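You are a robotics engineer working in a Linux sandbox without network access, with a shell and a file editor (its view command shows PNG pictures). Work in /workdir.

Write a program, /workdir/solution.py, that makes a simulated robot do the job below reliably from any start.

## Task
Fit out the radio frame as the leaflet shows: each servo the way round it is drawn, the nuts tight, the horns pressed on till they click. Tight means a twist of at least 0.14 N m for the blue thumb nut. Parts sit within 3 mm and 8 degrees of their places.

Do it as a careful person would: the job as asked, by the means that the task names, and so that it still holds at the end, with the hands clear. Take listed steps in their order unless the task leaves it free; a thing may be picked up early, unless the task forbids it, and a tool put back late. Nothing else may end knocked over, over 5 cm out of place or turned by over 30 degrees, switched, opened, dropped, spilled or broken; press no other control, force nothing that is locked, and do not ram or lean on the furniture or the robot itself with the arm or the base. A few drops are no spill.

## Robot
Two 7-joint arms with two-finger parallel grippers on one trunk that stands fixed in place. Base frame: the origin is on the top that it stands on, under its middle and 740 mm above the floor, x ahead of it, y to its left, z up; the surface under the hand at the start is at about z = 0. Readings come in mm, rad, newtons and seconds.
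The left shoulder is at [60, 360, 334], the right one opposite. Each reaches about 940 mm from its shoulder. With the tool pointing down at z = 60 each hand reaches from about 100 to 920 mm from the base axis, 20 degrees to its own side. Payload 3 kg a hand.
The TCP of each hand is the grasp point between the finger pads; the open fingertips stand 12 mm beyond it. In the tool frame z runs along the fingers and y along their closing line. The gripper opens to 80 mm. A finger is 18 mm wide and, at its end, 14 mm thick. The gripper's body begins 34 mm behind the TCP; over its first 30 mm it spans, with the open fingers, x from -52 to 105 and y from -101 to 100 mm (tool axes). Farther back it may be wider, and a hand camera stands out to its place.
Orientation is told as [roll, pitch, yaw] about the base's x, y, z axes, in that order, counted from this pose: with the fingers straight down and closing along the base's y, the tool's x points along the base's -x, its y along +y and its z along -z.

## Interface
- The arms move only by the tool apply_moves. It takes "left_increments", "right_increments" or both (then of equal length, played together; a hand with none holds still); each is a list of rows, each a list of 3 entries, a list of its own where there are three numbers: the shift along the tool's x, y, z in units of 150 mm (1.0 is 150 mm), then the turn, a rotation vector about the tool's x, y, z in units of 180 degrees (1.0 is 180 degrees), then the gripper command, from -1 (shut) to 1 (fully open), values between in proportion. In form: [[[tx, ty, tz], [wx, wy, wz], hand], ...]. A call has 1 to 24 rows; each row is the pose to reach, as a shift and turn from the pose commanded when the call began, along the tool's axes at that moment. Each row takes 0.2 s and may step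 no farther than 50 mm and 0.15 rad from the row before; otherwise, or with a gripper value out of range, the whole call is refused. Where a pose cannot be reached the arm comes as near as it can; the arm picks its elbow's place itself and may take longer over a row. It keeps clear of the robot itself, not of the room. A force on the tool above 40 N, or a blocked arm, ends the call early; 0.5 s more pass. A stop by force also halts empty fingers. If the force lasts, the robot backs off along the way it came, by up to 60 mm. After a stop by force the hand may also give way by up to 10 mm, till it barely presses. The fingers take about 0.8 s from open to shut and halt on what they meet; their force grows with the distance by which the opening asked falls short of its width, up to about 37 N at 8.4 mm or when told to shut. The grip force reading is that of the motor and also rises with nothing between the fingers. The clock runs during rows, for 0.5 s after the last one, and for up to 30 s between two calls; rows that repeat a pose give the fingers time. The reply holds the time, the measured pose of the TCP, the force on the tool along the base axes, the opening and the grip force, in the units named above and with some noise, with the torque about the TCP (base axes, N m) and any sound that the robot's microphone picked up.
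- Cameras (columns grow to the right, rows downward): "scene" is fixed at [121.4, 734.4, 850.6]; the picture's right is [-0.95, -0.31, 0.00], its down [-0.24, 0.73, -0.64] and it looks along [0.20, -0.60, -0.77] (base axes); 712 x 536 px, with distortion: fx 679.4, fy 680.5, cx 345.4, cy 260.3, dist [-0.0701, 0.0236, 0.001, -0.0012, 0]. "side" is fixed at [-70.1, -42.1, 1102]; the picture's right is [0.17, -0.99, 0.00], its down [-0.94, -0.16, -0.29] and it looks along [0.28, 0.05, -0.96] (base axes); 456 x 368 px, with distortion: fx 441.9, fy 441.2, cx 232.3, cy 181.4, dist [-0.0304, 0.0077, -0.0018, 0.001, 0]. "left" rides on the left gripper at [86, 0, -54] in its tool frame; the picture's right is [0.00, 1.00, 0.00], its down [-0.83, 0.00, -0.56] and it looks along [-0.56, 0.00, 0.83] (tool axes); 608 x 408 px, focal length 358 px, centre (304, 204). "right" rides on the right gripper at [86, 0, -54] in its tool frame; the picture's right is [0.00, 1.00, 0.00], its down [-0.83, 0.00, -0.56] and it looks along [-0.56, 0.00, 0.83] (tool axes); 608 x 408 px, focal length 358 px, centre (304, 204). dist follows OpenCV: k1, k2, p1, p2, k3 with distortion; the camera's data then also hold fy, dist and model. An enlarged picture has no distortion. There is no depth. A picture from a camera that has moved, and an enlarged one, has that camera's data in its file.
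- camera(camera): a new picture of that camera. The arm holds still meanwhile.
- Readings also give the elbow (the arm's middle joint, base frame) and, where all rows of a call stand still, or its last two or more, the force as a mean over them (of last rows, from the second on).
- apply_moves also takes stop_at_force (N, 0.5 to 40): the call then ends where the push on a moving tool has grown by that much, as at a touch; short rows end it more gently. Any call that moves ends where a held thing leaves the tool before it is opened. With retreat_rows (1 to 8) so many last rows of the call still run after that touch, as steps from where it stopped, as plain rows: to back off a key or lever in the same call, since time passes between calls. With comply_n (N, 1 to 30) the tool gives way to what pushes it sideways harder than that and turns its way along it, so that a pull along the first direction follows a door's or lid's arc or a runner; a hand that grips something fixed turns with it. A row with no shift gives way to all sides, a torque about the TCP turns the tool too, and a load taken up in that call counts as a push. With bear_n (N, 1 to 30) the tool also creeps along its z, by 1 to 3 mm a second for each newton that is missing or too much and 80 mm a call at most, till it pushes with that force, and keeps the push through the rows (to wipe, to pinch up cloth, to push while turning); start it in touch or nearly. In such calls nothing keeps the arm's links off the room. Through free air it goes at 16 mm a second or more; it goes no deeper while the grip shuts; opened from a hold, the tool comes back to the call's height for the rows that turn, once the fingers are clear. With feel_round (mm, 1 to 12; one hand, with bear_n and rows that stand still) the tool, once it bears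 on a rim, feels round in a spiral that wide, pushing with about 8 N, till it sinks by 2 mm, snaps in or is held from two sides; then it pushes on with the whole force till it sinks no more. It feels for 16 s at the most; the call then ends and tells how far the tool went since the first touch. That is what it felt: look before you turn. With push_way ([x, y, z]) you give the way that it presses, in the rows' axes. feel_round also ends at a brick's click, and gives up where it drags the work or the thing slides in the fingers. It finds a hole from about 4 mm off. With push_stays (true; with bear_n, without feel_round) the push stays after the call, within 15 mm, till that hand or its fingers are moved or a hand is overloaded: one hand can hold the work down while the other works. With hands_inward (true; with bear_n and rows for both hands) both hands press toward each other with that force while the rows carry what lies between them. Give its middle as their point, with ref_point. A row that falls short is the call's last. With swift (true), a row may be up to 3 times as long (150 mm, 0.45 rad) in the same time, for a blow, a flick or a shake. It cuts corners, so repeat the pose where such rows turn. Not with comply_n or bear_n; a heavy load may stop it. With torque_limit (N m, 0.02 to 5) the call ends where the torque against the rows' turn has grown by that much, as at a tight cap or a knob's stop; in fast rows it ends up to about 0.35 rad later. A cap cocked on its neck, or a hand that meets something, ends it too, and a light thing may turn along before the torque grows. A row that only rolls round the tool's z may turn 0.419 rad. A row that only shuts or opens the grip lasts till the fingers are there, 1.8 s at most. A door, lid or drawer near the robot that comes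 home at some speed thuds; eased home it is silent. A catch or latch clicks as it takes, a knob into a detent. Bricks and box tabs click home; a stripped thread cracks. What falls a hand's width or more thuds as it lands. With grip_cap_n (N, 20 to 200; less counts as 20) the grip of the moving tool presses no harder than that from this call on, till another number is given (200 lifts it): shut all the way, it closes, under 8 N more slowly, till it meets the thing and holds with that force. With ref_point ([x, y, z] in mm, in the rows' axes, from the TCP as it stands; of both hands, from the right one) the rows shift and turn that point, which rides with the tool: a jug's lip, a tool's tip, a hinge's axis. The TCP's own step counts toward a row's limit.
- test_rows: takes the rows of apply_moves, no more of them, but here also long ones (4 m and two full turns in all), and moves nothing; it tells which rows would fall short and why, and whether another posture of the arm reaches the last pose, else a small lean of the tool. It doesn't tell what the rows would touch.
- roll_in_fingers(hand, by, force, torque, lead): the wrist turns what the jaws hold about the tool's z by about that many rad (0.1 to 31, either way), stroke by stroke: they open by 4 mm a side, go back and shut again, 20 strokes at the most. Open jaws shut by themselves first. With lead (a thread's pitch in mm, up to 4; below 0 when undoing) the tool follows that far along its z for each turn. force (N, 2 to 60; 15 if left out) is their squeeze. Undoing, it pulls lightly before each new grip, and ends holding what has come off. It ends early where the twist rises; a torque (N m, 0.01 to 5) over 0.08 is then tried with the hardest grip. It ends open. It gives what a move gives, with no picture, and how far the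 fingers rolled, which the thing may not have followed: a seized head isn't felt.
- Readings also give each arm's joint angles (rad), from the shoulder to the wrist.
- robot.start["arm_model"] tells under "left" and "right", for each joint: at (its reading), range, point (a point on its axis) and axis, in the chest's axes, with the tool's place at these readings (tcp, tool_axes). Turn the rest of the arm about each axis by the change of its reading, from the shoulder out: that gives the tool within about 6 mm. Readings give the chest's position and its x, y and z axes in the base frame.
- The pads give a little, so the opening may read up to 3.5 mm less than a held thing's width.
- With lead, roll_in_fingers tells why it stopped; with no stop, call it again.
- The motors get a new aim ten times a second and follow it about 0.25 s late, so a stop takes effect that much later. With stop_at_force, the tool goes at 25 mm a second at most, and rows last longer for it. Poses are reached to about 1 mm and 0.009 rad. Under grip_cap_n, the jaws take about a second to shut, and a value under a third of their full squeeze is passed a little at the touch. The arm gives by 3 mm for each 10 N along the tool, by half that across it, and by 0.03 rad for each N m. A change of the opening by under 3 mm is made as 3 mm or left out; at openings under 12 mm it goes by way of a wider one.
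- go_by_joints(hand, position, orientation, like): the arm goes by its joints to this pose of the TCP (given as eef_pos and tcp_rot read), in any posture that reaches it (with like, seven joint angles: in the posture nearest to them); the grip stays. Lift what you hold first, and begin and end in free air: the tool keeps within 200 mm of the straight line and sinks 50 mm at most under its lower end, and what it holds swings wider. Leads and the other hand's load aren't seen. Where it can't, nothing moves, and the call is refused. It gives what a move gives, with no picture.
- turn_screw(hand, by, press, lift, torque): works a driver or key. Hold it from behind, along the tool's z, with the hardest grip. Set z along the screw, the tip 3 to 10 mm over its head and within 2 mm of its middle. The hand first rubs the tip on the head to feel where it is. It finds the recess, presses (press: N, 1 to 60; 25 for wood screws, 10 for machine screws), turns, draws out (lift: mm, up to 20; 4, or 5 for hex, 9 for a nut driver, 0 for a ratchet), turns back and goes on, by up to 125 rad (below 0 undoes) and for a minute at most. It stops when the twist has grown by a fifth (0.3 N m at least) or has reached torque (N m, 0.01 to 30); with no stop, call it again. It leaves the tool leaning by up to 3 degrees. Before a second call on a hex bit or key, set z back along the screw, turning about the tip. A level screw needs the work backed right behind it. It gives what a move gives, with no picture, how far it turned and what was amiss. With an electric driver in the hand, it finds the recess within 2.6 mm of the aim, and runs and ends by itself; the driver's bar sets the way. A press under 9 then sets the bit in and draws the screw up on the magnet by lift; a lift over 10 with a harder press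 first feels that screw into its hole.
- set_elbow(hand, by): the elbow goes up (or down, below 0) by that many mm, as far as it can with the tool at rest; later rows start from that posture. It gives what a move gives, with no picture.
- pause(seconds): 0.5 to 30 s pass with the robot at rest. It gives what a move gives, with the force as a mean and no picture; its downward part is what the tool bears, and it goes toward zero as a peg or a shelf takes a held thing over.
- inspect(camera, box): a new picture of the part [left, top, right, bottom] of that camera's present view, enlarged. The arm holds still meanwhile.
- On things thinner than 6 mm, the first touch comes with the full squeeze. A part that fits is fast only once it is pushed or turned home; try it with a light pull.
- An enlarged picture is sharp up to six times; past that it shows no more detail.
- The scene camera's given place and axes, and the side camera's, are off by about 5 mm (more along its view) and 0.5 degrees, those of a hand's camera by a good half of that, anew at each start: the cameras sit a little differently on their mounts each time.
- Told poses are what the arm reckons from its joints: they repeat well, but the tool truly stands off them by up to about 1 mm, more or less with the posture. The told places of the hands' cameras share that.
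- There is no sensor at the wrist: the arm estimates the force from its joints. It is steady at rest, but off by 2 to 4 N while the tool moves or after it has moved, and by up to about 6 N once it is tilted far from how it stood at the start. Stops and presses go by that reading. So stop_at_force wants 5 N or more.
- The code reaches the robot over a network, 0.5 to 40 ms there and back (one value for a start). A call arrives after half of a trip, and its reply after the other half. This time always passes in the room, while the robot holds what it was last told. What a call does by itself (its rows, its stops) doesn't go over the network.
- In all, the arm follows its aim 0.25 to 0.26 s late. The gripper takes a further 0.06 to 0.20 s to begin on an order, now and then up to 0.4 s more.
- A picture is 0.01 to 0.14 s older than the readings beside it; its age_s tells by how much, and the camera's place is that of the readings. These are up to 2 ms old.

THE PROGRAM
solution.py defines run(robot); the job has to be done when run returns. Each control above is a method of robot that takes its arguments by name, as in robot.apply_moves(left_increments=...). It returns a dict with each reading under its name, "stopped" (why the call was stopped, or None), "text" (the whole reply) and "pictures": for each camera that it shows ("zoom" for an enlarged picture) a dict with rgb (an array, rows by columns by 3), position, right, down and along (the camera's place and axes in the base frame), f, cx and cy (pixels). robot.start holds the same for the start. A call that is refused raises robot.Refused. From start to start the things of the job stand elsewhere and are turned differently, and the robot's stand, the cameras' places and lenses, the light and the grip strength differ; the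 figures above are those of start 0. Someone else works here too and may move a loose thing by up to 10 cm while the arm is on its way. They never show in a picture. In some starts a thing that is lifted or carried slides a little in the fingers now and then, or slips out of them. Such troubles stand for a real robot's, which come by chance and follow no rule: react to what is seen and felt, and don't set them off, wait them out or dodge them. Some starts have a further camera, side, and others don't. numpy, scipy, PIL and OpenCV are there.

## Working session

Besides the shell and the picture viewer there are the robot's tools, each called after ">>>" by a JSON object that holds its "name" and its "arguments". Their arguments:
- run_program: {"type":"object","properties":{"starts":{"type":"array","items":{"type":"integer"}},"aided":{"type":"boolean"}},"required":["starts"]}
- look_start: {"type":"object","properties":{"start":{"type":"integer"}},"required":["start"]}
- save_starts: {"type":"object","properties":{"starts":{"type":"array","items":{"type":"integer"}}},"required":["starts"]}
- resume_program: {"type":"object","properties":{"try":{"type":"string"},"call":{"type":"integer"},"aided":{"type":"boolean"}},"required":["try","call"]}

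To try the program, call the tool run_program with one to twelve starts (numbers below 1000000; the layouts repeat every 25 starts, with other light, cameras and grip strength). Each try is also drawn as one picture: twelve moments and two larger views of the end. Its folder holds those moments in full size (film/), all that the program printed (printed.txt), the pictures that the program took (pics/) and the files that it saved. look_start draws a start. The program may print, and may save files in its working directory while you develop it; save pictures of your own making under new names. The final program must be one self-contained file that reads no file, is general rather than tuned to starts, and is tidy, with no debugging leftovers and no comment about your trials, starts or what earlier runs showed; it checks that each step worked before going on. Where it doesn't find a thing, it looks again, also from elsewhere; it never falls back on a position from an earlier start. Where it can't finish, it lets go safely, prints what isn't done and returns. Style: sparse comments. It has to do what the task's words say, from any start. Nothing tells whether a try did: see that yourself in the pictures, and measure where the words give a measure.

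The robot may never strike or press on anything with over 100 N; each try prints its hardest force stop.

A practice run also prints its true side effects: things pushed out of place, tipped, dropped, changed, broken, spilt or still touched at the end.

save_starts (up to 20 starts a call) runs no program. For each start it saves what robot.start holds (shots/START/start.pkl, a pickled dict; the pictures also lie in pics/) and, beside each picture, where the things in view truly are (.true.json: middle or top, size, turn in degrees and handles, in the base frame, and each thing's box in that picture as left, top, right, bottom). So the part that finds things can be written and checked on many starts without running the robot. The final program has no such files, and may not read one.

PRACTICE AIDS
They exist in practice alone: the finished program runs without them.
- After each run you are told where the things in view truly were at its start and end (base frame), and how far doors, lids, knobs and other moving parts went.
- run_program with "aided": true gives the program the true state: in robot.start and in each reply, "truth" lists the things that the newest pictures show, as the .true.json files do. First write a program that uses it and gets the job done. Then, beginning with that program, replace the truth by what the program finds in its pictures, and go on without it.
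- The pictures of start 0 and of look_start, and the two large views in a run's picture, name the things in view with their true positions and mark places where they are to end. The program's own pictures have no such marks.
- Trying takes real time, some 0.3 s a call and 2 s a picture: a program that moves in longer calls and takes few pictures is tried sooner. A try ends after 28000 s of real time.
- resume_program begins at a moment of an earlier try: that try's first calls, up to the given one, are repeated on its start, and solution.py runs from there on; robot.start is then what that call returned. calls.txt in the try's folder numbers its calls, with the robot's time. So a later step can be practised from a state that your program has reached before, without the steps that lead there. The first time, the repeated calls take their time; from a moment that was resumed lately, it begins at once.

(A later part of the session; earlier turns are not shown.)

```bash
cd /workdir; cat src/g_plan.py src/h_job.py
```

```text
# ---------------------------------------------------------------- planning how to move a part

SPARE = 9.
CRUISE = 90.
MOVE_COST = 3.


def upright(tool):
    """Axes with y along the tool's closing line and z as nearly upward as can be."""
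    z = unit(UP - tool[2, 1] * tool[:3, 1])
    return np.column_stack([np.cross(tool[:3, 1], z), tool[:3, 1], z])


def headroom(tool, low):
    """The shift that lifts a tool, square to its closing line, from a low point to above the clutter."""
    way = upright(tool)[:, 2]
    return shift(*way * max(32., CRUISE - low) / way[2])


def crowding(tools, opening, fixed, loose):
    """The cost of coming down to each tool pose past the solids; infinite where the hand would touch."""
    spheres = np.vstack([PALM + (0, 0, 0, 1.5), finger_spheres(opening)])
    centres, cost = spread(tools, spheres), np.zeros(len(tools))
    for rise in (0, 14, 32, 55):
        alive = np.flatnonzero(np.isfinite(cost))
        if len(alive):
            lifted = centres[alive] + rise * UP
            tight, wide = clearance(lifted, spheres[:, 3], fixed, 4.), clearance(lifted, spheres[:, 3], loose, 14.)
            cost[alive] = np.maximum(cost[alive], np.where(
                (tight > .6) & (wide > 2.5), .4 * ramp(tight, 4, 0) + ramp(wide, 14, 2), np.inf))
    return cost


class Stop:
    """A pose at which a part may be taken or left, and what each grasp costs there."""

    def __init__(self, bench, part, T, extra=0., fine=False):
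        self.bench, self.part, self.kind, self.T, self.fine = bench, part, part.kind, T, fine
        nod, roll, plumb = np.moveaxis(T[2, :3] @ self.kind.grasps[..., :3, :3], -1, 0)
        tilt = np.arccos(np.clip(-plumb, -1, 1))
        self.costs = extra + self.kind.costs / 2 + (tilt / (45 * DEG)) ** 2 * (3 if fine else .8) + fine * tilt
        self.costs[(tilt > 77 * DEG) | (nod < (-.3 if fine else -.72)) | (np.abs(roll) > .49)] = np.inf
        self.screened = False

    def screen(self):
        fixed, loose = self.bench.fixed(self.part), self.bench.loose(self.part)
        for width in np.unique(self.kind.widths):
            chosen = np.isfinite(self.costs) & (self.kind.widths == width)
            self.costs[chosen] += crowding(self.T @ self.kind.grasps[chosen], min(width + SPARE, 80), fixed, loose)
        self.screened = True

    def reach(self, hand, grasp):
        """The easiest way for a hand to make this grasp here, as (cost, tool pose, posture above it)."""
        rig, bounds, best = self.bench.rig, self.bench.bounds(), (np.inf, None, None)
        for turn in np.argsort(self.costs[:, grasp]):
            if self.costs[turn, grasp] >= best[0]:
                break
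            tool = self.T @ self.kind.grasps[turn, grasp]
            down = rig.posture(hand, tool, [solid.moved(shift(z=-18)) for solid in bounds[:1]] + bounds[1:], READY, .05)
            low = min(self.kind.bottom(self.T), tool[2, 3] - 20)
            lifted = headroom(tool, low) @ tool
            above = down and rig.posture(hand, lifted, bounds, down[1], 1.5)
            if above and np.abs(above[1] - down[1]).max() < .55:
                cost = self.costs[turn, grasp] + max(down[0], above[0] - 1) + self.bench.misgivings(hand, lifted)
                best = min(best, (cost, tool, above[1]), key=lambda entry: entry[0])
        return best


def staging_stops(bench, part):
    """Poses on free ground in which a part may be put down to be taken anew."""
    kind, solids = part.kind, bench.fixed(part)[1:] + bench.loose(part)
    solids = [solid for solid in solids if solid.T[2, 3] + solid.half[2] > MAT_TOP + 1]
    a, b = MAT.half[:2] - kind.radius - 8
    spots = carry(bench.mat, [(x, y, 0) for x in (-a, -a / 3, a / 3, a) for y in (-b, -250, -140, 0, 140, 250, b)])
    room = clearance(spots[:, None] + 12 * UP, np.array([kind.radius]), solids)
    reach = np.array([norm((spots - arm.shoulder)[:, :2]) for arm in bench.rig.arms.values()])
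    extras = .3 * ramp(room, 60, 10) + np.abs(reach - 520).min(0) / 1000
    ups = [(up, .4 * (up[2] < 1)) for up in kind.distinct(kind.ups)]
    if (part.T @ kind.turns)[:, 2, 2].max() < .7:
        # Let go at a slight lean, a part sinks onto its foot by itself.
        ups += [(unit(Z + (.27 if kind is SERVO else .5) * up), 1.5) for up, _ in ups if up[2] == 0]
    return [Stop(bench, part, kind.tidy(shift(z=MAT_TOP - kind.bottom(T)) @ T), extra + cost)
            for spot, extra in zip(spots[room > 12], extras[room > 12])
            for up, cost in ups for T in kind.attitudes(spot, [up], 8)]


def cheapest_chain(costs, most):
    """The cheapest moves (from, to, column) that lead from row 0 of the costs to row 1."""
    arrival, trail, best = np.r_[0, np.full(len(costs) - 1, np.inf)].astype(np.float32), [], (np.inf, 0)
    while len(trail) < most and arrival.min() + MOVE_COST + costs[1].min() < best[0]:
        taken = arrival[:, None] + costs
        left = taken.min(0) + costs
        trail.append((taken, left))
        arrival = left.min(1) + MOVE_COST
        best = min(best, (arrival[1], len(trail)))
        arrival[:2] = np.inf
    chain, end = [], 1
    for taken, left in trail[:best[1]][::-1]:
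        column = left[end].argmin()
        chain.insert(0, (taken[:, column].argmin(), end, column))
        end = chain[0][0]
    return best[0], chain


class Move:
    """One pick and place: the hand, its grasp, and tool pose and posture at both ends."""

    def __init__(self, cost, hand, grasp, take, leave, stop):
        self.cost, self.hand, self.grasp, self.target, self.final = cost, hand, grasp, stop.T, stop.fine
        self.width = stop.kind.widths[grasp]
        (self.take_tool, self.take_posture), (self.leave_tool, self.leave_posture) = take, leave


def plan(bench, part, seat, most=5):
    """The first move of the cheapest way from a part's pose to its seat, or None.

    Costs start as guesses; only those on the chain that is cheapest so far are worked out.
    """
    stops = [Stop(bench, part, part.T), Stop(bench, part, bench.frame @ seat, fine=True)]
    stops += staging_stops(bench, part) if most > 1 else []
    count, known = len(part.kind.widths), {}
    costs = np.float32([np.tile(stop.costs.min(0), 2) + .5 for stop in stops])
    guessed, ceiling = np.ones(costs.shape, bool), costs.copy()
    turned = part.kind.grasps[0, :, :3, :3].reshape(count, 9)
    for _ in range(3000):
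        total, chain = cheapest_chain(costs, most)
        if not chain:
            return None
        doubtful = [(row, column) for *rows, column in chain for row in rows if guessed[row, column]]
        if not doubtful:
            start, end, column = chain[0]
            return Move(total, HANDS[column // count], column % count, known[start, column], known[end, column], stops[end])
        unscreened = {row for row, _ in doubtful if not stops[row].screened}
        for row in unscreened:
            stops[row].screen()
            costs[row] = np.tile(stops[row].costs.min(0), 2) + .5 + bench.whim / 2
            ceiling[row] = costs[row] + 3.5
        for row, column in [] if unscreened else doubtful:
            side, grasp = divmod(column, count)
            cost, *known[row, column] = stops[row].reach(HANDS[side], grasp)
            alike = np.flatnonzero(turned @ turned[grasp] > 2.9) + side * count
            alike = alike[guessed[row, alike]]
            costs[row, alike] = np.minimum(costs[row, alike] + np.clip(cost - costs[row, column], 0, 2), ceiling[row, alike])
            costs[row, column], guessed[row, column] = cost, False
        costs[[not stop.screened for stop in stops]] += .01
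    return None


def way_out(bench, part, move):
    """A move that puts a held part down on free ground instead."""
    best = (np.inf, None)
    for stop in sorted(staging_stops(bench, part), key=lambda stop: stop.costs[:, move.grasp].min()):
        if stop.costs[:, move.grasp].min() + .4 < best[0]:
            stop.screen()
            cost, *leave = stop.reach(move.hand, move.grasp)
            if cost < best[0]:
                best = (cost, Move(cost, move.hand, move.grasp, leave, leave, stop))
    take = (move.take_tool, move.take_posture)
    return best[1] or Move(0, move.hand, move.grasp, take, take, Stop(bench, part, part.T))


# ---------------------------------------------------------------- the job

NUT_LOOSE, NUT_TIGHT, PITCH = 15.5, 10.1, .8
HORN_LOOSE, HORN_HEIGHT = 14.1, 9.
STROKE, STROKE_START = 4.6, 1.5
TIGHT_TORQUE = .17


class Job:
    def __init__(self, robot):
        self.rig = Rig(robot)
        self.bench = Bench(self.rig)
        self.carried = self.held = None

    def steps(self):
        """The leaflet's steps in order, as a kind of part and its seat on the frame."""
        sides = self.bench.shaft_sides
        return ([(SERVO, shift(0, y, -SERVO.entry) @ turn_z(np.pi * (sides[y] < 0))) for y in SLOTS]
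                + [(BAR, shift(x, 0, 2.4) @ turn_z(np.pi / 2)) for x in (-27, 27)]
                + [(NUT, shift(x, y, NUT_LOOSE)) for x, y in STUDS]
                + [(HORN, shift(SHAFT_AT * sides[y], y, HORN_LOOSE)) for y in SLOTS]
                + [(RECEIVER, shift(y=RECEIVER_AT)), (BATTERY, shift(y=BATTERY_AT)), (WEIGHT, shift(y=WEIGHT_AT))])

    def run(self):
        left = [kind.name for kind, count in KIT.items() for _ in range(count)]
        try:
            self.draw_back()
            self.bench.take_stock()
            for kind, seat in self.steps():
                self.install(kind, seat)
                left.remove(kind.name)
            print('The radio frame is fitted out.')
        except Trouble as trouble:
            print(f'Not done: {", ".join(left)} ({trouble}).')
        try:
            self.free_hand()
            for hand in HANDS:
                self.rig.park(hand, self.bench.bounds())
        except Trouble as trouble:
            print(f'The arms are not parked ({trouble}).')

    def draw_back(self):
        for hand in HANDS:
            x, _, z = self.rig.tool(hand)[:3, 3]
            self.rig.line(hand, shift(z=max(320 - z, 0)) @ self.rig.aim[hand], 40)
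            self.rig.line(hand, shift(x=min(430 - x, 0)) @ self.rig.aim[hand], 40)

    def install(self, kind, seat):
        bench, part, failures = self.bench, None, []
        self.rig.sounds, bench.unlucky = '', []
        for _ in range(24):
            bench.whim = min(.4 * len(failures), 1.5)
            try:
                self.recover()
                if part not in bench.parts:
                    part = self.choose(kind, seat)
                bench.measure(part)
                if not self.sits(part, seat):
                    move = plan(bench, part, seat, 1)
                    move = move if move and move.cost < 8 else plan(bench, part, seat)
                    if move is None:
                        raise Trouble(f'no hand can bring the {kind.name} to its place')
                    self.pick(part, move)
                    self.put(part, move, seat)
                    if not move.final:
                        continue
                if kind is NUT:
                    self.tighten(part, seat)
                elif kind is HORN:
                    self.press(part)
                part.seat = seat
                return
            except Trouble as trouble:
                failures.append(trouble)
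                bench.unlucky += bench.visited
                if len(failures) == 9:
                    raise
        raise Trouble(f'the {kind.name} does not get to its place')

    def choose(self, kind, seat):
        bench = self.bench
        bench.search([kind])
        parts = [part for part in bench.parts if part.kind is kind and part.seat is None]
        if not parts:
            raise Trouble(f'no {kind.name} is to be found')
        return min(parts, key=lambda part: getattr(plan(bench, part, seat, 1), 'cost', 99) - 200 * (
            norm(part.centre - carry(bench.frame @ seat, kind.middle)) < 20))

    def sits(self, part, seat):
        home = self.bench.frame @ seat
        if part.kind is NUT:
            home = shift(z=np.clip(part.T[2, 3] - home[2, 3], NUT_TIGHT - NUT_LOOSE, 1)) @ home
        return part.kind.mismatch(part.T, home) < 2.2

    # -- picking and placing

    def close_look(self, hand, kind, T):
        return self.rig.look(hand, kind.centre(T), min(2 * kind.radius + 24, 999 if kind is BAR else 100))

    def sight(self, hand, part, play=LEVEL):
        """The part's pose as it shows from where the hand is; it has to be about where it is thought to be."""
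        kind, view = part.kind, self.close_look(hand, part.kind, part.T)
        screens = self.bench.screens(part.centre, part)
        T = fit(kind.shape, part.T, [view], (3, 2, 1.2, .8, .5), play, screens=screens)
        if likeness(kind.shape, T, [view], screens) < .35 or kind.mismatch(T, part.T) > 3.5:
            raise Trouble(f'the {kind.name} has moved')
        return T

    def lower(self, hand, goal, stride=5., force=7):
        """Moves gently to a pose; returns by how much a touch made it stop short."""
        self.rig.line(hand, goal, stride, stop_at_force=force)
        return self.rig.tool(hand)[2, 3] - goal[2, 3]

    def check_grip(self, move, kind):
        if not -4 < self.rig.gap(move.hand) - move.width < 2:
            raise Trouble(f'the {kind.name} is not in the fingers')

    def pick(self, part, move):
        rig, hand, kind = self.rig, move.hand, part.kind
        self.bench.go(hand, move.take_posture)
        T = self.sight(hand, part)
        tool, part.T = T @ inv(part.T) @ move.take_tool, T
        above = headroom(tool, min(kind.bottom(T), tool[2, 3] - 20)) @ tool
        rig.opening[hand] = min(move.width + SPARE, 80)
        rig.line(hand, above)
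        rig.check_reach(hand, tool)
        if self.lower(hand, tool) > 2.5:
            raise Trouble(f'the fingers met something beside the {kind.name}')
        rig.grip(hand, 0)
        self.check_grip(move, kind)
        part.T = kind.twin(self.sight(hand, part, (1, 1, .02, 2e-4, 2e-4, .01)), T)
        self.carried, self.held = (part, move), inv(rig.tool(hand)) @ part.T
        skin = kind.skin[::len(kind.skin) // 40]
        rig.load[hand] = np.c_[carry(self.held, skin[:, :3]), skin[:, 3] + 2]
        if rig.line(hand, above, 5, stop_at_force=14)['stopped']:
            raise Trouble(f'the {kind.name} does not come free')
        self.check_grip(move, kind)

    def sight_load(self, part, hand):
        """Finds how the part sits in the fingers now; it may have slid down or turned between them."""
        kind, tool = part.kind, self.rig.tool(hand)
        before, pads = tool @ self.held, pose(upright(tool), carry(tool, 7 * Z))
        view = self.close_look(hand, kind, before)

        def from_start(slide, play):
            T = fit(kind.shape, pads @ slide @ inv(pads) @ before, [view], (2.5, 1.5, 1, .7, .5), play, pads)
            return edge_share(kind.shape, T, view), T

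        still, sliding, turning = (1, 1, .02, 2e-4, 2e-4, .01), (.3, 1, 3, .002, 2e-4, .01), (.3, 1, 3, .005, .1, .01)
        share, T = from_start(shift(), still)
        found = [(share + .1, T)] * int(kind.mismatch(T, before) < .8) + [from_start(shift(), sliding)]
        starts = [shift()]
        if max(share for share, _ in found) < .7:
            starts = [shift(x, 0, z) @ turn_y(angle) for x in (0, -4, 4) for z in (0, -4, -8)
                      for angle in (0, -.12, .12, -.3, .3)]
        for slide in starts:
            share, T = from_start(slide, turning)
            found.append((share - .05 - .015 * abs(slide[0, 3]), T))
        share, T = max(found, key=lambda entry: entry[0])
        if share < .38:
            raise Trouble(f'the {kind.name} sits awry in the fingers')
        self.held = kind.twin(inv(tool) @ T, self.held)
        return view

    def sight_seat(self, part, hand, seat):
        """Looks at the held part and at the frame; returns the pose in which the part will sit."""
        bench, close = self.bench, self.sight_load(part, hand)
        load = part.kind.shape.placed(self.rig.tool(hand) @ self.held)
        seen = bench.track_frame([self.rig.look(hand), close], load)
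        home, mouth = bench.frame @ seat, carry(seen @ seat, part.kind.entry * Z)
        if part.kind is HORN:
            servo = min((p for p in bench.parts if p.kind is SERVO), key=lambda p: norm(p.centre - mouth))
            T = fit(SERVO.shape, seen @ servo.seat, [close], (1.2, .8, .5), (1, 1, .02, 2e-4, 2e-4, .01),
                    screens=load + bench.screens(servo.centre, servo))
            mouth = carry(T, SHAFT_AT * X + 43 * Z)
        home[:2, 3] = close.on_level(close.project(mouth), home[2, 3] + part.kind.entry)[:2]
        return home

    def put(self, part, move, seat):
        self.bench.go(move.hand, move.leave_posture)
        self.check_grip(move, part.kind)
        if move.final:
            self.insert(part, move, seat)
            self.let_go(part, move)
            part.T = self.sight(move.hand, part, (1, 1, .1, .02, .02, .02))
            if not self.sits(part, seat):
                raise Trouble(f'the {part.kind.name} does not sit in its place')
        else:
            self.set_down(part, move)

    def set_down(self, part, move):
        hand, goal = move.hand, move.leave_tool
        try:
            self.sight_load(part, hand)
            upright = part.kind.twin(move.target, goal @ self.held) @ inv(self.held)
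            self.approach(part, move, upright, 12)
            goal = upright
        except Trouble:
            self.check_grip(move, part.kind)
        self.lower(hand, shift(z=-3) @ goal, 2, 6)
        self.let_go(part, move)

    def approach(self, part, move, goal, height):
        rig, hand = self.rig, move.hand
        if not np.isfinite(crowding(shift(z=1.5)[None] @ goal, min(move.width + SPARE - 2, 80),
                                    self.bench.fixed(part), [])[0]):
            raise Trouble(f'the {part.kind.name} has slid too far in the fingers')
        rig.line(hand, shift(z=max(rig.aim[hand][2, 3] - goal[2, 3], height)) @ goal)
        rig.check_reach(hand, goal)
        if self.lower(hand, shift(z=height) @ goal) > 2.5:
            raise Trouble(f'something is in the way of the {part.kind.name}')

    def insert(self, part, move, seat):
        rig, hand, kind = self.rig, move.hand, part.kind
        like, enough = move.leave_tool @ self.held, min(kind.entry / 2, 2.2)
        home = self.sight_seat(part, hand, seat)
        for spiral in (2.5, 3.5, 4.5):
            self.approach(part, move, kind.twin(home, like) @ inv(self.held), kind.entry + 9)
            home = self.sight_seat(part, hand, seat)
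            goal = kind.twin(home, like) @ inv(self.held)
            self.lower(hand, shift(z=kind.entry + 2) @ goal, 1)
            if self.lower(hand, shift(z=-2) @ goal, 1.2, 6) - 2 > enough:
                rig.rows(hand, [np.eye(4)] * 2, bear_n=8, feel_round=spiral, push_way=(-goal[2, :3]).tolist())
                self.lower(hand, shift(z=goal[2, 3] - 2 - rig.aim[hand][2, 3]) @ rig.aim[hand], 1.2, 6)
            self.check_grip(move, kind)
            if rig.tool(hand)[2, 3] - goal[2, 3] < enough:
                return
        raise Trouble(f'the {kind.name} does not go in')

    def let_go(self, part, move):
        part.T = self.rig.tool(move.hand) @ self.held
        self.rig.grip(move.hand, min(move.width + SPARE - 1, 80))
        self.carried, self.rig.load[move.hand] = None, NO_LOAD
        self.rise(move.hand)

    def rise(self, hand):
        """Lifts an empty hand clear of everything and opens it."""
        rig = self.rig
        if rig.gap(hand) > rig.opening[hand] + 3:
            rig.grip(hand, min(rig.gap(hand) + SPARE, 80))
        if rig.aim[hand][2, 3] < CRUISE + 15:
            rig.line(hand, headroom(rig.aim[hand], rig.aim[hand][2, 3] - 35) @ rig.aim[hand], 12)
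        if rig.opening[hand] < 80:
            rig.grip(hand, 80)

    def free_hand(self):
        """Gets the hand empty and clear after a failed step."""
        rig, hand = self.rig, self.rig.active
        if self.carried:
            part, move = self.carried
            if rig.grip(hand, 0) < 2:
                self.let_go(part, move)
                self.bench.forget(part)
            else:
                rig.line(hand, headroom(rig.aim[hand], part.kind.bottom(rig.aim[hand] @ self.held)) @ rig.aim[hand], 8)
                self.put(part, way_out(self.bench, part, move), None)
        else:
            self.rise(hand)

    def recover(self):
        self.free_hand()
        if self.bench.frame_lost:
            self.bench.find_frame()

    # -- fastening

    def stand_over(self, part, height, opening, roll=None):
        """Brings a plumb hand above a round part; returns it with its tool pose at that height on the part."""
        bench = self.bench
        tools = np.array([shift(*part.T[:3, 3] + height * UP) @ turn_z(yaw * DEG) @ DOWN for yaw in range(0, 360, 30)])
        costs = crowding(tools, opening, bench.fixed(part), bench.loose(part))
        hand, above, q = bench.best_posture([(cost, hand, shift(z=40) @ tool)
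                                             for cost, tool in zip(costs, tools) for hand in HANDS if cost < np.inf])
        if roll is not None:
            above, q = above @ turn_z(q[6] - roll), np.r_[q[:6], roll]
        bench.go(hand, q)
        return hand, above

    def tighten(self, part, seat):
        """Spins a nut down with long strokes of the wrist, then pulls it up to its torque."""
        rig, grip_at, wide = self.rig, 16., 30.
        for _ in range(3):
            hand, above = self.stand_over(part, grip_at, wide, STROKE_START)
            part.T = self.sight(hand, part, (2, 2, .1, 2e-4, 2e-4, 2e-4))
            tool = pose(above[:3, :3], part.T[:3, 3] + grip_at * UP)
            rig.opening[hand] = wide
            rig.check_reach(hand, tool)
            if self.lower(hand, tool, 3) > 2:
                raise Trouble('the fingers met something beside the thumb nut')
            feed = PITCH * STROKE / (2 * np.pi)
            for _ in range(min(int((part.T[2, 3] - FRAME_TOP - NUT_TIGHT - .3) / feed), 8)):
                rig.grip(hand, 0)
                self.roll(hand, STROKE, feed)
                rig.grip(hand, wide)
                self.roll(hand, -STROKE)
            reply = rig.call('roll_in_fingers', hand=hand, by=14, lead=PITCH, torque=TIGHT_TORQUE)
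            rig.aim[hand] = rig.tool(hand)
            tight = 'torque' in (reply['stopped'] or '')
            part.T = shift(*rig.tool(hand)[:2, 3], FRAME_TOP + NUT_TIGHT)
            self.rise(hand)
            self.bench.track_frame([rig.look(hand)], part.solids())
            part.T = self.sight(hand, part, (2, 2, 2, 2e-4, 2e-4, 2e-4))
            if tight and self.sits(part, seat) and part.T[2, 3] < FRAME_TOP + NUT_TIGHT + 1.5:
                return
        raise Trouble('the thumb nut does not get tight')

    def roll(self, hand, angle, feed=0.):
        shares = np.linspace(0, 1, int(abs(angle) / .4) + 2)[1:]
        reply = self.rig.rows(hand, [shift(z=feed * share) @ turn_z(angle * share) for share in shares])
        if reply['stopped']:
            self.rig.grip(hand, self.rig.gap(hand) + SPARE)
            raise Trouble(reply['stopped'])

    def press(self, part):
        """Presses a horn home with the shut fingertips."""
        rig = self.rig
        hand, above = self.stand_over(part, HORN_HEIGHT + FINGERTIP, 0)
        tool = pose(above[:3, :3], part.T[:3, 3] + (HORN_HEIGHT + FINGERTIP) * UP)
        rig.grip(hand, 0)
        self.lower(hand, shift(z=4) @ tool)
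        self.lower(hand, shift(z=-10) @ tool, 1.2, 20)
        if 'snap' not in rig.sounds:
            rig.rows(hand, [np.eye(4)] * 8, bear_n=29)
        self.rise(hand)
        if 'snap' not in rig.sounds:
            raise Trouble('the servo horn did not click')


def run(robot):
    Job(robot).run()
```

```bash
cd /workdir; cat src/d_parts.py; cat dev/dbg.py dev/quick.py dev/rp.py dev/build.sh dev/log.sh dev/ed.py
```

```text
# ---------------------------------------------------------------- the parts of the kit

SLOTS = (-34, 34, 0)
STUDS = tuple(itertools.product((-27, 27), (-82, 82)))
RECEIVER_AT, BATTERY_AT, WEIGHT_AT = -140, 142, 200
SHAFT_AT = 10
MAT_TOP, STAND_TOP, FRAME_TOP = 9., 21., 47.
SHEET = shift(z=2) @ turn_y(-62 * DEG)
PLAN_AT = np.array([64., -153., 0.])


def servo_shape():
    shape = Shape()
    shape.box('grey', (-20, 20), (-10, 10), (0, 36.4), 1.2)
    shape.box('grey', (-27, 27), (-9, 9), (26.2, 28.7), .4)
    shape.drum('grey', SHAFT_AT, 0, 7.2, (36.4, 39.5))
    shape.drum('yellow', SHAFT_AT, 0, 3, (39, 43), .5, .6)
    for side in (-1, 1):
        shape.patch('purple', (-19, 19), 10 * side, (9, 22.7), (0, side, 0))
        shape.patch('purple', 20 * side, (-9, 9), (9, 22.7), (side, 0, 0))
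        shape.panel('grey', (-13, 13), 10.1 * side, (9.5, 21), (0, side, 0))
        for z in (9, 22.7):
            shape.line((-19, 10 * side, z), (19, 10 * side, z), (0, side, 0), (0, side, 0))
            shape.line((20 * side, -9, z), (20 * side, 9, z), (side, 0, 0), (side, 0, 0))
    return shape


def bar_shape():
    shape = Shape(2.)
    shape.box('red', (-91, 91), (-6, 6), (0, 8), .5)
    for x in (-82, 82):
        shape.ring((x, 0, 8), 2.9)
        shape.ring((x, 0, 0), 2.9, (0, -1))
    return shape


def nut_shape():
    shape = Shape(1.)
    shape.drum('blue', 0, 0, 10.7, (4, 14), .6)
    shape.drum('blue', 0, 0, 6, (0, 4))
    shape.ring((0, 0, 14), 3.45)
    shape.ring((0, 0, 0), 3.45, (0, -1))
    return shape


def horn_shape():
    shape = Shape(1.)
    shape.drum('grey', 0, 0, 11, (3.5, 9), .5)
    shape.drum('grey', 0, 0, 5.5, (0, 3.5))
    shape.ring((0, 0, 9.1), 2.2)
    shape.ring((0, 0, 0), 3.2, (0, -1))
    return shape


def receiver_shape():
    shape = Shape()
    shape.box('yellow', (-23, 23), (-13, 13), (0, 18), 2.5, .1)
    shape.panel('grey', -23.1, (-9, 9), (8, 15), (-1, 0, 0))
    shape.strip(block((-18, 18), (-3.5, 3.5), (18, 18)))
    lettering = [(x, y, 18) for x in (-16.5, 12.5, 16.6) for y in (-2, 0, 2)] + [(-8.1, 0, 18), (5.7, 0, 18)]
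    shape.coat('ink', lettering, UP)
    return shape


def battery_shape():
    shape = Shape(2.)
    shape.box('lime', (-36, 36), (-17, 17), (0, 22), 3.5, .1)
    shape.panel('grey', (-30.6, 30.6), (-13.75, 13.75), 22.1, UP)
    return shape


def weight_shape():
    shape = Shape(1.)
    shape.drum('yellow', 0, 0, 12, (0, 24), 1., .6)
    return shape


def frame_shape():
    """The frame about its middle slot, with the top of its plate at z = 0 and its nose along y."""
    shape = Shape(2.)

    def wall(corners, z, crease):
        corners = np.c_[corners, np.full(len(corners), z)]
        for a, b in zip(corners, np.roll(corners, -1, 0)):
            shape.line(a, b, UP, np.cross(b - a, UP), 0., crease)

    def oblong(y, a, b):
        return [(a, y - b), (a, y + b), (-a, y + b), (-a, y - b)]

    side = [(34, -172), (50, -100), (50, 100), (46, 165), (28, 210), (14, 226)]
    wall(side + [(-x, y) for x, y in side[::-1]], 0, .5)
    for y in SLOTS:
        wall(oblong(y, 20.4, 10.4)[::-1], 0, .5)
    for y, a, b, height in ((RECEIVER_AT, 23.5, 13.5, 6), (BATTERY_AT, 36.5, 17.5, 8)):
        wall(oblong(y, a + 3.5, b + 3.5), height, 0.)
        wall(oblong(y, a, b)[::-1], height - 1.2, 0.)
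    shape.ring((0, WEIGHT_AT, 7.6), 15.9, (1, 0), (0, 1), 0.)
    shape.ring((0, WEIGHT_AT, 6.9), 12.6, (-1, 0), (0, 1), 0.)
    for x, y in STUDS:
        shape.rods.append((x, y, 2.4, 11, 22))
    return shape


def leaflet_shape():
    """The leaflet in its own plane, with x up the sheet from the middle of its lower edge."""
    shape = Shape(6.)
    shape.outline([(0, -210, 0), (297, -210, 0), (297, 210, 0), (0, 210, 0)], UP)
    for y in (-102, 0, 102):
        shape.line((8, y, 0), (266, y, 0), UP, UP)
    shape.line((137, -204, 0), (137, 204, 0), UP, UP)
    return shape


def sphere_points(count):
    z = 1 - (2 * np.arange(count) + 1) / count
    return np.sqrt(1 - z * z)[:, None] * rot(2, 2.39996 * np.arange(count))[:, :, 0] + z[:, None] * UP


# Spots of the finger pads that may take hold (tool x and z), and what each costs.
PAD_SPOTS = ((0, 7.5, 0), (0, 3, .15), (0, 9.7, .25), (6, 9.3, .7), (-6, 9.3, .7))
GRASP_ANGLES = np.add.outer((0, 90, 180, 270), (0, 15, 30, 35, 45, 55, 60, 75)).ravel() * DEG


class Kind:
    """A sort of part: its looks, its symmetries, the ways it can lie and the ways it can be held.

    Each hold is a point between the pads, the axis along which they close, and the width there.
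    """

    def __init__(self, name, shape, clues, spins, flips, ups, holds, entry):
        self.name, self.shape, self.clues, self.entry, self.round = name, shape, clues.split(), entry, spins > 2
        self.skin = shape.edges[:, [0, 1, 2, 12]]
        self.middle = UP * (self.skin[:, 2] + self.skin[:, 3]).max() / 2
        self.radius = (norm(self.skin[:, :3] - self.middle) + self.skin[:, 3]).max()
        self.turns = np.array([shift(*self.middle) @ turn_z(2 * np.pi * k / spins) @ turn_x(np.pi * flip)
                               @ shift(*-self.middle) for k in range(spins) for flip in range(flips)])
        self.ups = np.array(ups, float)
        grasps = [(shift(*point) @ pose(swing(np.eye(3)[1], np.eye(3)[axis])) @ turn_y(angle) @ turn_z(side) @ DOWN
                   @ shift(-x, 0, -z), width, cost + .1 * rank)
                  for rank, (point, axis, width) in enumerate(holds) for angle in GRASP_ANGLES
                  for side in (0, np.pi) for x, z, cost in PAD_SPOTS]
        grasps = [(G, width, cost) for G, width, cost in grasps if self.fits_in_hand(G, width)]
        grasps, self.widths, self.costs = map(np.array, zip(*grasps))
        self.grasps = self.turns[:, None] @ grasps

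    def fits_in_hand(self, G, width):
        spheres = np.vstack([PALM, finger_spheres(width + 3)])
        return clearance(carry(G, spheres[:, :3]), spheres[:, 3], self.shape.solids) > .7

    def centre(self, T):
        return carry(T, self.middle)

    def bottom(self, T):
        return (carry(T, self.skin[:, :3])[:, 2] - self.skin[:, 3]).min()

    def tidy(self, T):
        """The same pose, with a leaning round part spun so that its y axis is level."""
        if self.round and abs(T[2, 2]) < .999:
            return T @ turn_z(np.arctan2(T[2, 1], T[2, 0]))
        return T

    def twin(self, T, like):
        """Of the poses that look the same as T, the one that is turned most like the given one."""
        twins = T @ self.turns
        best = twins[np.einsum('nij,ij->n', twins[:, :3, :3], like[:3, :3]).argmax()]
        return pose(swing(like[:3, 2], best[:3, 2]) @ like[:3, :3], best[:3, 3]) if self.round else best

    def mismatch(self, A, B):
        """How far the part's surface moves between two poses, at the most."""
        return norm(carry(self.twin(A, B), self.skin[:, :3]) - carry(B, self.skin[:, :3])).max()

    def distinct(self, ups):
        kept = []
        for up in ups:
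            if all((self.turns[:, :3, :3] @ up @ known).max() < .975 for known in kept):
                kept.append(up)
        return kept

    def attitudes(self, centre, ups, count):
        """Poses about a centre, with each of the part's given directions upward, at so many headings."""
        return [shift(*centre) @ turn_z(yaw) @ pose(swing(up + 1e-7, UP)) @ shift(*-self.middle)
                for up in self.distinct(ups)
                for yaw in np.arange(1 if self.round and abs(up[2]) == 1 else count) * 2 * np.pi / count]

    def settled(self, T, levels):
        """The pose laid flat on the nearest level, or None if it is not nearly so."""
        ups = (T @ self.turns)[:, :3, :3] @ self.ups.T
        up = max(ups.transpose(0, 2, 1).reshape(-1, 3), key=lambda way: way[2])
        flat = shift(*self.centre(T)) @ pose(swing(up, UP)) @ shift(*-self.centre(T)) @ T
        flat = shift(z=min((level - self.bottom(flat) for level in levels), key=abs)) @ flat
        return flat if self.mismatch(flat, T) < 1.8 + .03 * self.radius else None

    def recognise(self, views, centre, span, levels, screens=(), tumbled=False):
        """The likeliest pose near a point, with its likeness; tumbled tries every attitude."""
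        ups, grain = (sphere_points(100), 2.) if tumbled else (self.ups, 1.4)
        poses = self.attitudes(centre, ups, int(np.clip(2.2 * self.radius / grain, 16, 24 if tumbled else 144)))
        starts, found = [], []
        ranked = sweep(self.shape, self.middle, poses, views, span, grain)
        for score, T in ranked[:150]:
            if len(starts) == (14 if tumbled else 6) or score < .65 * ranked[0][0]:
                break
            if all(self.mismatch(T, known) > min(.4 * self.radius, 10) for known in starts):
                starts.append(T)
        starts.append(fit(self.shape, starts[0], views, (7, 6, 5), screens=screens))
        for T in starts:
            T = fit(self.shape, T, views, (3.5, 2.5, 2, 1.5, 1, .6), screens=screens)
            odds = 1. if (T @ self.turns)[:, 2, 2].max() > .8 else .92
            flat = self.settled(T, levels)
            if flat is None:
                sunk = len(views) > 1 and self.bottom(T) < levels[0] - 3
                found.append((likeness(self.shape, T, views, screens) * odds * (.5 if sunk else .92), T))
            else:
                found.append((likeness(self.shape, T, views, screens) * odds * .93, flat))
                flat = fit(self.shape, flat, views, (1.5, .8, .5), LEVEL, screens=screens)
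                found.append((likeness(self.shape, flat, views, screens) * odds, flat))
        score, T = max(found, key=lambda entry: entry[0])
        return self.tidy(T), score


X, Y, Z = np.eye(3)
SERVO = Kind('servo', servo_shape(), 'black', 1, 1, (Z, Y, -Y),
             [((0, 0, 34.5), 0, 40), ((0, 0, 26), 1, 20), ((0, 0, 27.4), 0, 54), ((0, 0, 11), 0, 40),
              ((0, -5, 11), 0, 40), ((0, 5, 11), 0, 40), ((-11, -4, 18.2), 2, 36.4), ((-11, 4, 18.2), 2, 36.4),
              ((-12, 0, 31), 1, 20), ((12, 0, 31), 1, 20)], 25.8)
BAR = Kind('clamp bar', bar_shape(), 'red', 2, 2, (Z, Y), [((58, 0, 6.2), 1, 12)], 21.6)
NUT = Kind('thumb nut', nut_shape(), 'blue', 12, 1, (Z, -Z, X), [((0, 0, 8.5), 1, 20.6)], 8.5)
HORN = Kind('servo horn', horn_shape(), 'white', 12, 1, (Z, -Z, X), [((0, 0, 6.5), 1, 22), ((0, 0, 4), 1, 22)], 3.)
RECEIVER = Kind('receiver', receiver_shape(), 'yellow', 1, 1, (Z, -Z, Y, -Y),
                [((0, 0, 13), 1, 26), ((0, 0, 11), 0, 46), ((0, 0, 9), 2, 18), ((-15, 0, 14), 1, 26),
                 ((15, 0, 14), 1, 26), ((0, -7, 13.5), 0, 46), ((0, 7, 13.5), 0, 46)], 6.)
BATTERY = Kind('battery', battery_shape(), 'white lime', 2, 1, (Z, -Z, Y),
               [((0, 0, 15), 1, 34), ((0, 0, 12), 0, 72), ((0, 0, 11), 2, 22), ((23, 0, 16), 1, 34)], 8.)
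WEIGHT = Kind('nose weight', weight_shape(), 'yellow', 12, 2, (Z, X), [((0, 0, 16), 1, 24)], 8.)
KIT = {SERVO: 3, BAR: 2, NUT: 4, HORN: 3, RECEIVER: 1, BATTERY: 1, WEIGHT: 1}
FRAME, LEAFLET = frame_shape(), leaflet_shape()




# ---- debug layer
import pickle, builtins, time, sys, io, traceback
np.set_printoptions(precision=2,suppress=True,linewidth=200)
class D: n=0; t=0; log=None; rec=[]; states={}; truth=[]; t0=time.time(); job=None; live=True
def log(*a): builtins.print(f'[{D.n} {D.t:.0f}]',*a,file=D.log or sys.stdout,flush=True)
KEYS={SERVO:'standard',BATTERY:'battery',RECEIVER:'yellow',HORN:'horn',NUT:'nut',WEIGHT:'weight',BAR:'bar'}
def tell(kind,T):
    c=kind.centre(T); s=f'{kind.name} {c.round(1)} h{heading(T)/DEG:.1f} l{lean(T)/DEG:.1f}'
    tr=[t for t in D.truth if KEYS[kind] in t['name']]
    if tr:
        t=min(tr,key=lambda t:norm(c-t['centre'])); s+=f' ERR {(c-t["centre"]).round(1)} y{t["yaw"]:.0f} t{t["tilt"]}'
    return s
class Pk(pickle.Pickler):
    def persistent_id(s,o):
        if isinstance(o,Kind): return o.name
        if o is D.job.rig.robot: return 'robot'
        if isinstance(o,type) and o.__name__ in ('Job','Rig','Bench','Part','Solid','Arm','Move','Stop'): return 'class '+o.__name__
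def unpickle(data,robot):
    class U(pickle.Unpickler):
        def persistent_load(s,k): return robot if k=='robot' else globals()[k[6:]] if k.startswith('class ') else [K for K in KIT if K.name==k][0]
    return U(io.BytesIO(data)).load()
class Recorder:
    def __init__(s,robot): s.robot=robot; s.start=robot.start; s.Refused=robot.Refused
    def __getattr__(s,name):
        def f(**k):
            D.n+=1
            try: r=getattr(s.robot,name)(**k)
            except s.Refused as e: D.rec.append((name,k,str(e))); log('REFUSED',name,e,k if name=='go_by_joints' else ''); raise
            D.t=r.get('t',D.t)
            if r.get('truth'): D.truth=r['truth']
            D.rec.append((name,k,{a:({c:{x:y for x,y in p.items() if x!='rgb'} for c,p in b.items()} if a=='pictures' else b) for a,b in r.items() if a!='text'}))
            h=k.get('hand') or ('left' if 'left_increments' in k else 'right')
            if r.get('stopped') or r.get('heard') or name=='roll_in_fingers' or 'bear_n' in k:
                log('    ',name,{a:b for a,b in k.items() if 'incr' not in a and a not in('like','orientation','position','push_way','hand')},r[h+'_eef_pos'],'F',r[h+'_ft_force'],'g',r[h+'_finger_gap'],{a:b for a,b in r.items() if not a.startswith(('left','right','chest','head','stopped in')) and a not in('t','text','pictures','truth') and b})
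            return r
        return f
def trace(owner,name,after=None,before=None):
    get=(lambda:globals()[name]) if owner is None else (lambda:getattr(owner,name)); f=get()
    def g(*a,**k):
        if before: before(*a,**k)
        r=f(*a,**k)
        if after: after(r,*a,**k)
        return r
    globals().__setitem__(name,g) if owner is None else setattr(owner,name,g)
def _tr(s,*a): Exception.__init__(s,*a); log('TROUBLE',*a,'@',' '.join(f.name for f in traceback.extract_stack()[-7:-1] if f.name!='g'),'last',D.last)
Trouble.__init__=_tr; D.last=None
def _inst(job,kind,seat):
    D.job=job; b=io.BytesIO(); Pk(b).dump(job); D.states[D.n]=b.getvalue(); log('=====',kind.name,seat[:3,3],f'real {time.time()-D.t0:.0f} cpu {time.process_time():.0f}'); save()
def save():
    if D.live: pickle.dump(dict(start=D.start,rec=D.rec,states=D.states,first=D.first),open('rec.pkl','wb'))
trace(Job,'install',before=_inst)
trace(None,'edge_share',lambda r,*a,**k:setattr(D,'last',f'e{r:.2f}'))
trace(None,'likeness',lambda r,*a,**k:setattr(D,'last',f'{D.last} k{r:.2f}'))
trace(Kind,'recognise',lambda r,K,vs,c,sp,lv,sc=(),tumbled=False:(r[1]>.3 or len(vs)>1) and log('  rec',len(vs),'T'*tumbled,f'{r[1]:.2f}',tell(K,r[0])))
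trace(Bench,'scan',lambda r,b,h,d,th:log('scan',h,th,b.rig.tool(h)[:3,3],'missing',[k.name for k in b.missing(KIT)]))
trace(Bench,'overview',lambda r,b:log('overview',b.mat[:3,3],heading(b.mat)/DEG,b.frame[:3,3],b.rig.white))
trace(Bench,'calibrate',lambda r,b,h:log('cal',h,b.rig.camera[h][:3,3],b.frame[:3,3],f'{heading(b.frame)/DEG:.2f}',D.last))
trace(Bench,'read_leaflet',lambda r,b:log('leaflet',b.shaft_sides,b.leaflet[0].T[:3,3],'mat',b.mat[:3,3],heading(b.mat)/DEG))
trace(Bench,'track_frame',lambda r,b,*a:log('  frame',r[:3,3],f'{heading(r)/DEG:.2f}',D.last))
trace(Job,'pick',before=lambda j,p,m:log('PICK',m.hand,f'w{m.width:.0f} tilt {180-lean(m.take_tool)/DEG:.0f}/{180-lean(m.leave_tool)/DEG:.0f} cost {m.cost:.1f}',m.final,m.take_tool[:3,3],m.leave_tool[:3,3]),after=lambda r,j,p,m:log('  gap',j.rig.gap(m.hand)))
trace(Job,'sight',lambda r,j,h,p,*a:log('  sight',tell(p.kind,r),'d',(r-p.T)[:3,3],D.last))
trace(Job,'sight_load',before=lambda j,p,h:setattr(D,'held',j.held),after=lambda r,j,p,h:log('  load d',p.kind.centre(j.held)-p.kind.centre(D.held),'rot',(rotvec(j.held@inv(D.held))/DEG).round(1),D.last))
trace(Job,'let_go',before=lambda j,p,m:log('  letgo',tell(p.kind,j.rig.tool(m.hand)@j.held)))
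def run(robot):
    D.log=open('log.txt','w'); D.start=robot.start; D.first=0
    try:
        if 'RESUME' in globals():
            D.n=D.first=RESUME[0]; job=unpickle(RESUME[1],Recorder(robot)); resume(job)
        else: Job(Recorder(robot)).run()
    except Exception: log(traceback.format_exc()); raise
    finally: log('END real',time.time()-D.t0,'cpu',time.process_time()); save()
def resume(job):
    steps=job.steps()[sum(p.seat is not None for p in job.bench.parts):][:globals().get('STEPS',99)]
    Job.steps=lambda s:steps; Job.draw_back=Bench.take_stock=lambda s:None; job.run()
_steps=Job.steps
Job.steps=lambda s:[x for x in _steps(s) if x[0] in (SERVO,RECEIVER,BATTERY,WEIGHT)]
# offline replay of a recorded run: from rp import *; replay('022_start0', from_call, to_call)
import sys,glob,pickle,cv2,types
from dv import *
import sol as S
exec(open('/workdir/dev/dbg.py').read(),S.__dict__)
from sol import *
class End(BaseException): pass
class Replay:
    class Refused(Exception): pass
    def __init__(s,folder,upto): s.folder=folder; s.data=pickle.load(open(folder+'/rec.pkl','rb')); s.start=s.data['start']; s.upto=upto; s.index()
    def index(s):
        fs=sorted([f for f in glob.glob(s.folder+'/pics/*.png') if '/000_' not in f],key=lambda f:int(f.split('/')[-1].split('_')[0]))
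        ii=[i for i,(n,a,r) in enumerate(s.data['rec']) if n in('camera','inspect') and not isinstance(r,str)]
        if len(fs)!=len(ii): print('pics',len(fs),len(ii))
        s.files=dict(zip(ii[::-1],fs[::-1]))
    def __getattr__(s,name):
        def f(**k):
            i=D.n-1-s.data['first']
            if D.n>s.upto or i>=len(s.data['rec']): raise End()
            n,a,r=s.data['rec'][i]
            if n!=name: print('DIVERGED',D.n,n,name); raise End()
            if isinstance(r,str): raise s.Refused(r)
            if i in s.files:
                r=dict(r,pictures={c:dict(p,rgb=cv2.imread(s.files[i])[:,:,::-1].copy()) for c,p in r['pictures'].items()})
            return r
        return f
VIEWS={}
trace(Rig,'look',lambda r,*a,**k:VIEWS.__setitem__(D.n,r))
def replay(run,first=0,upto=10**9):
    R=Replay(glob.glob(f'/workdir/runs/{run}')[0],upto); D.live=False; D.n=0
    try:
        ns=[n for n in R.data['states'] if n<=first]
        if ns: D.n=max(ns); D.job=unpickle(R.data['states'][D.n],Recorder(R)); o=Job.steps,Job.draw_back,Bench.take_stock
        else: D.job=Job(Recorder(R))
        try: resume(D.job) if ns else D.job.run()
        finally:
            if ns: Job.steps,Job.draw_back,Bench.take_stock=o
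    except End: pass
    return D.job
def show(ims,cols=3,name='a'): cv2.imwrite(f'/workdir/v/{name}.png',mont(ims,cols))
class Run:
    """views straight from a recorded run"""
    def __init__(s,run):
        s.R=Replay(glob.glob(f'/workdir/runs/{run}')[0],0); s.rec=s.R.data['rec']; s.first=s.R.data['first']; s.states=s.R.data['states']; s.no=int(run.split('start')[1])
    def job(s,n): 
        ns=[k for k in s.states if k<=n]; return unpickle(s.states[max(ns) if ns else min(s.states)],None)
    def view(s,n,job=None):
        rig=(job or s.job(n)).rig; i=n-1-s.first; name,a,r=s.rec[i]; h=a['camera']
        rig.now=next(x[2] for x in s.rec[i::-1] if not isinstance(x[2],str) and 'left_eef_pos' in x[2])
        p=dict(list(r['pictures'].values())[0],rgb=cv2.imread(s.R.files[i])[:,:,::-1].copy()); tool=rig.tool(h)
        v=View(p,tool,rig.camera[h],[x.moved(tool) for x in finger_solids(rig.gap(h))],rig.white[h]); v.hand=h; v.n=n; v.zoom=name=='inspect'; return v
    def shots(s,a=0,b=10**9): return [i+1+s.first for i in sorted(s.R.files) if a<=i+1+s.first<=b]
KINDS={v:k for k,v in KEYS.items()}
#!/bin/bash
cd /workdir; cat src/[a-z]_*.py > dev/sol.py; cat dev/sol.py "$@" > solution.py
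#!/bin/bash
sed -e 's/; the commanded pose now lies on the row.s line, as far along as the tool got//' -e 's/the force on the tool changed by as much as was asked/FORCE/' -e 's/np.float64//g' /workdir/runs/$1*/log.txt
def sub(p,*pairs):
    p='/workdir/src/'+p+'.py'; s=open(p).read()
    for a,b in zip(pairs[::2],pairs[1::2]):
        assert s.count(a)==1,(p,s.count(a),a)
        s=s.replace(a,b)
    open(p,'w').write(s)
```

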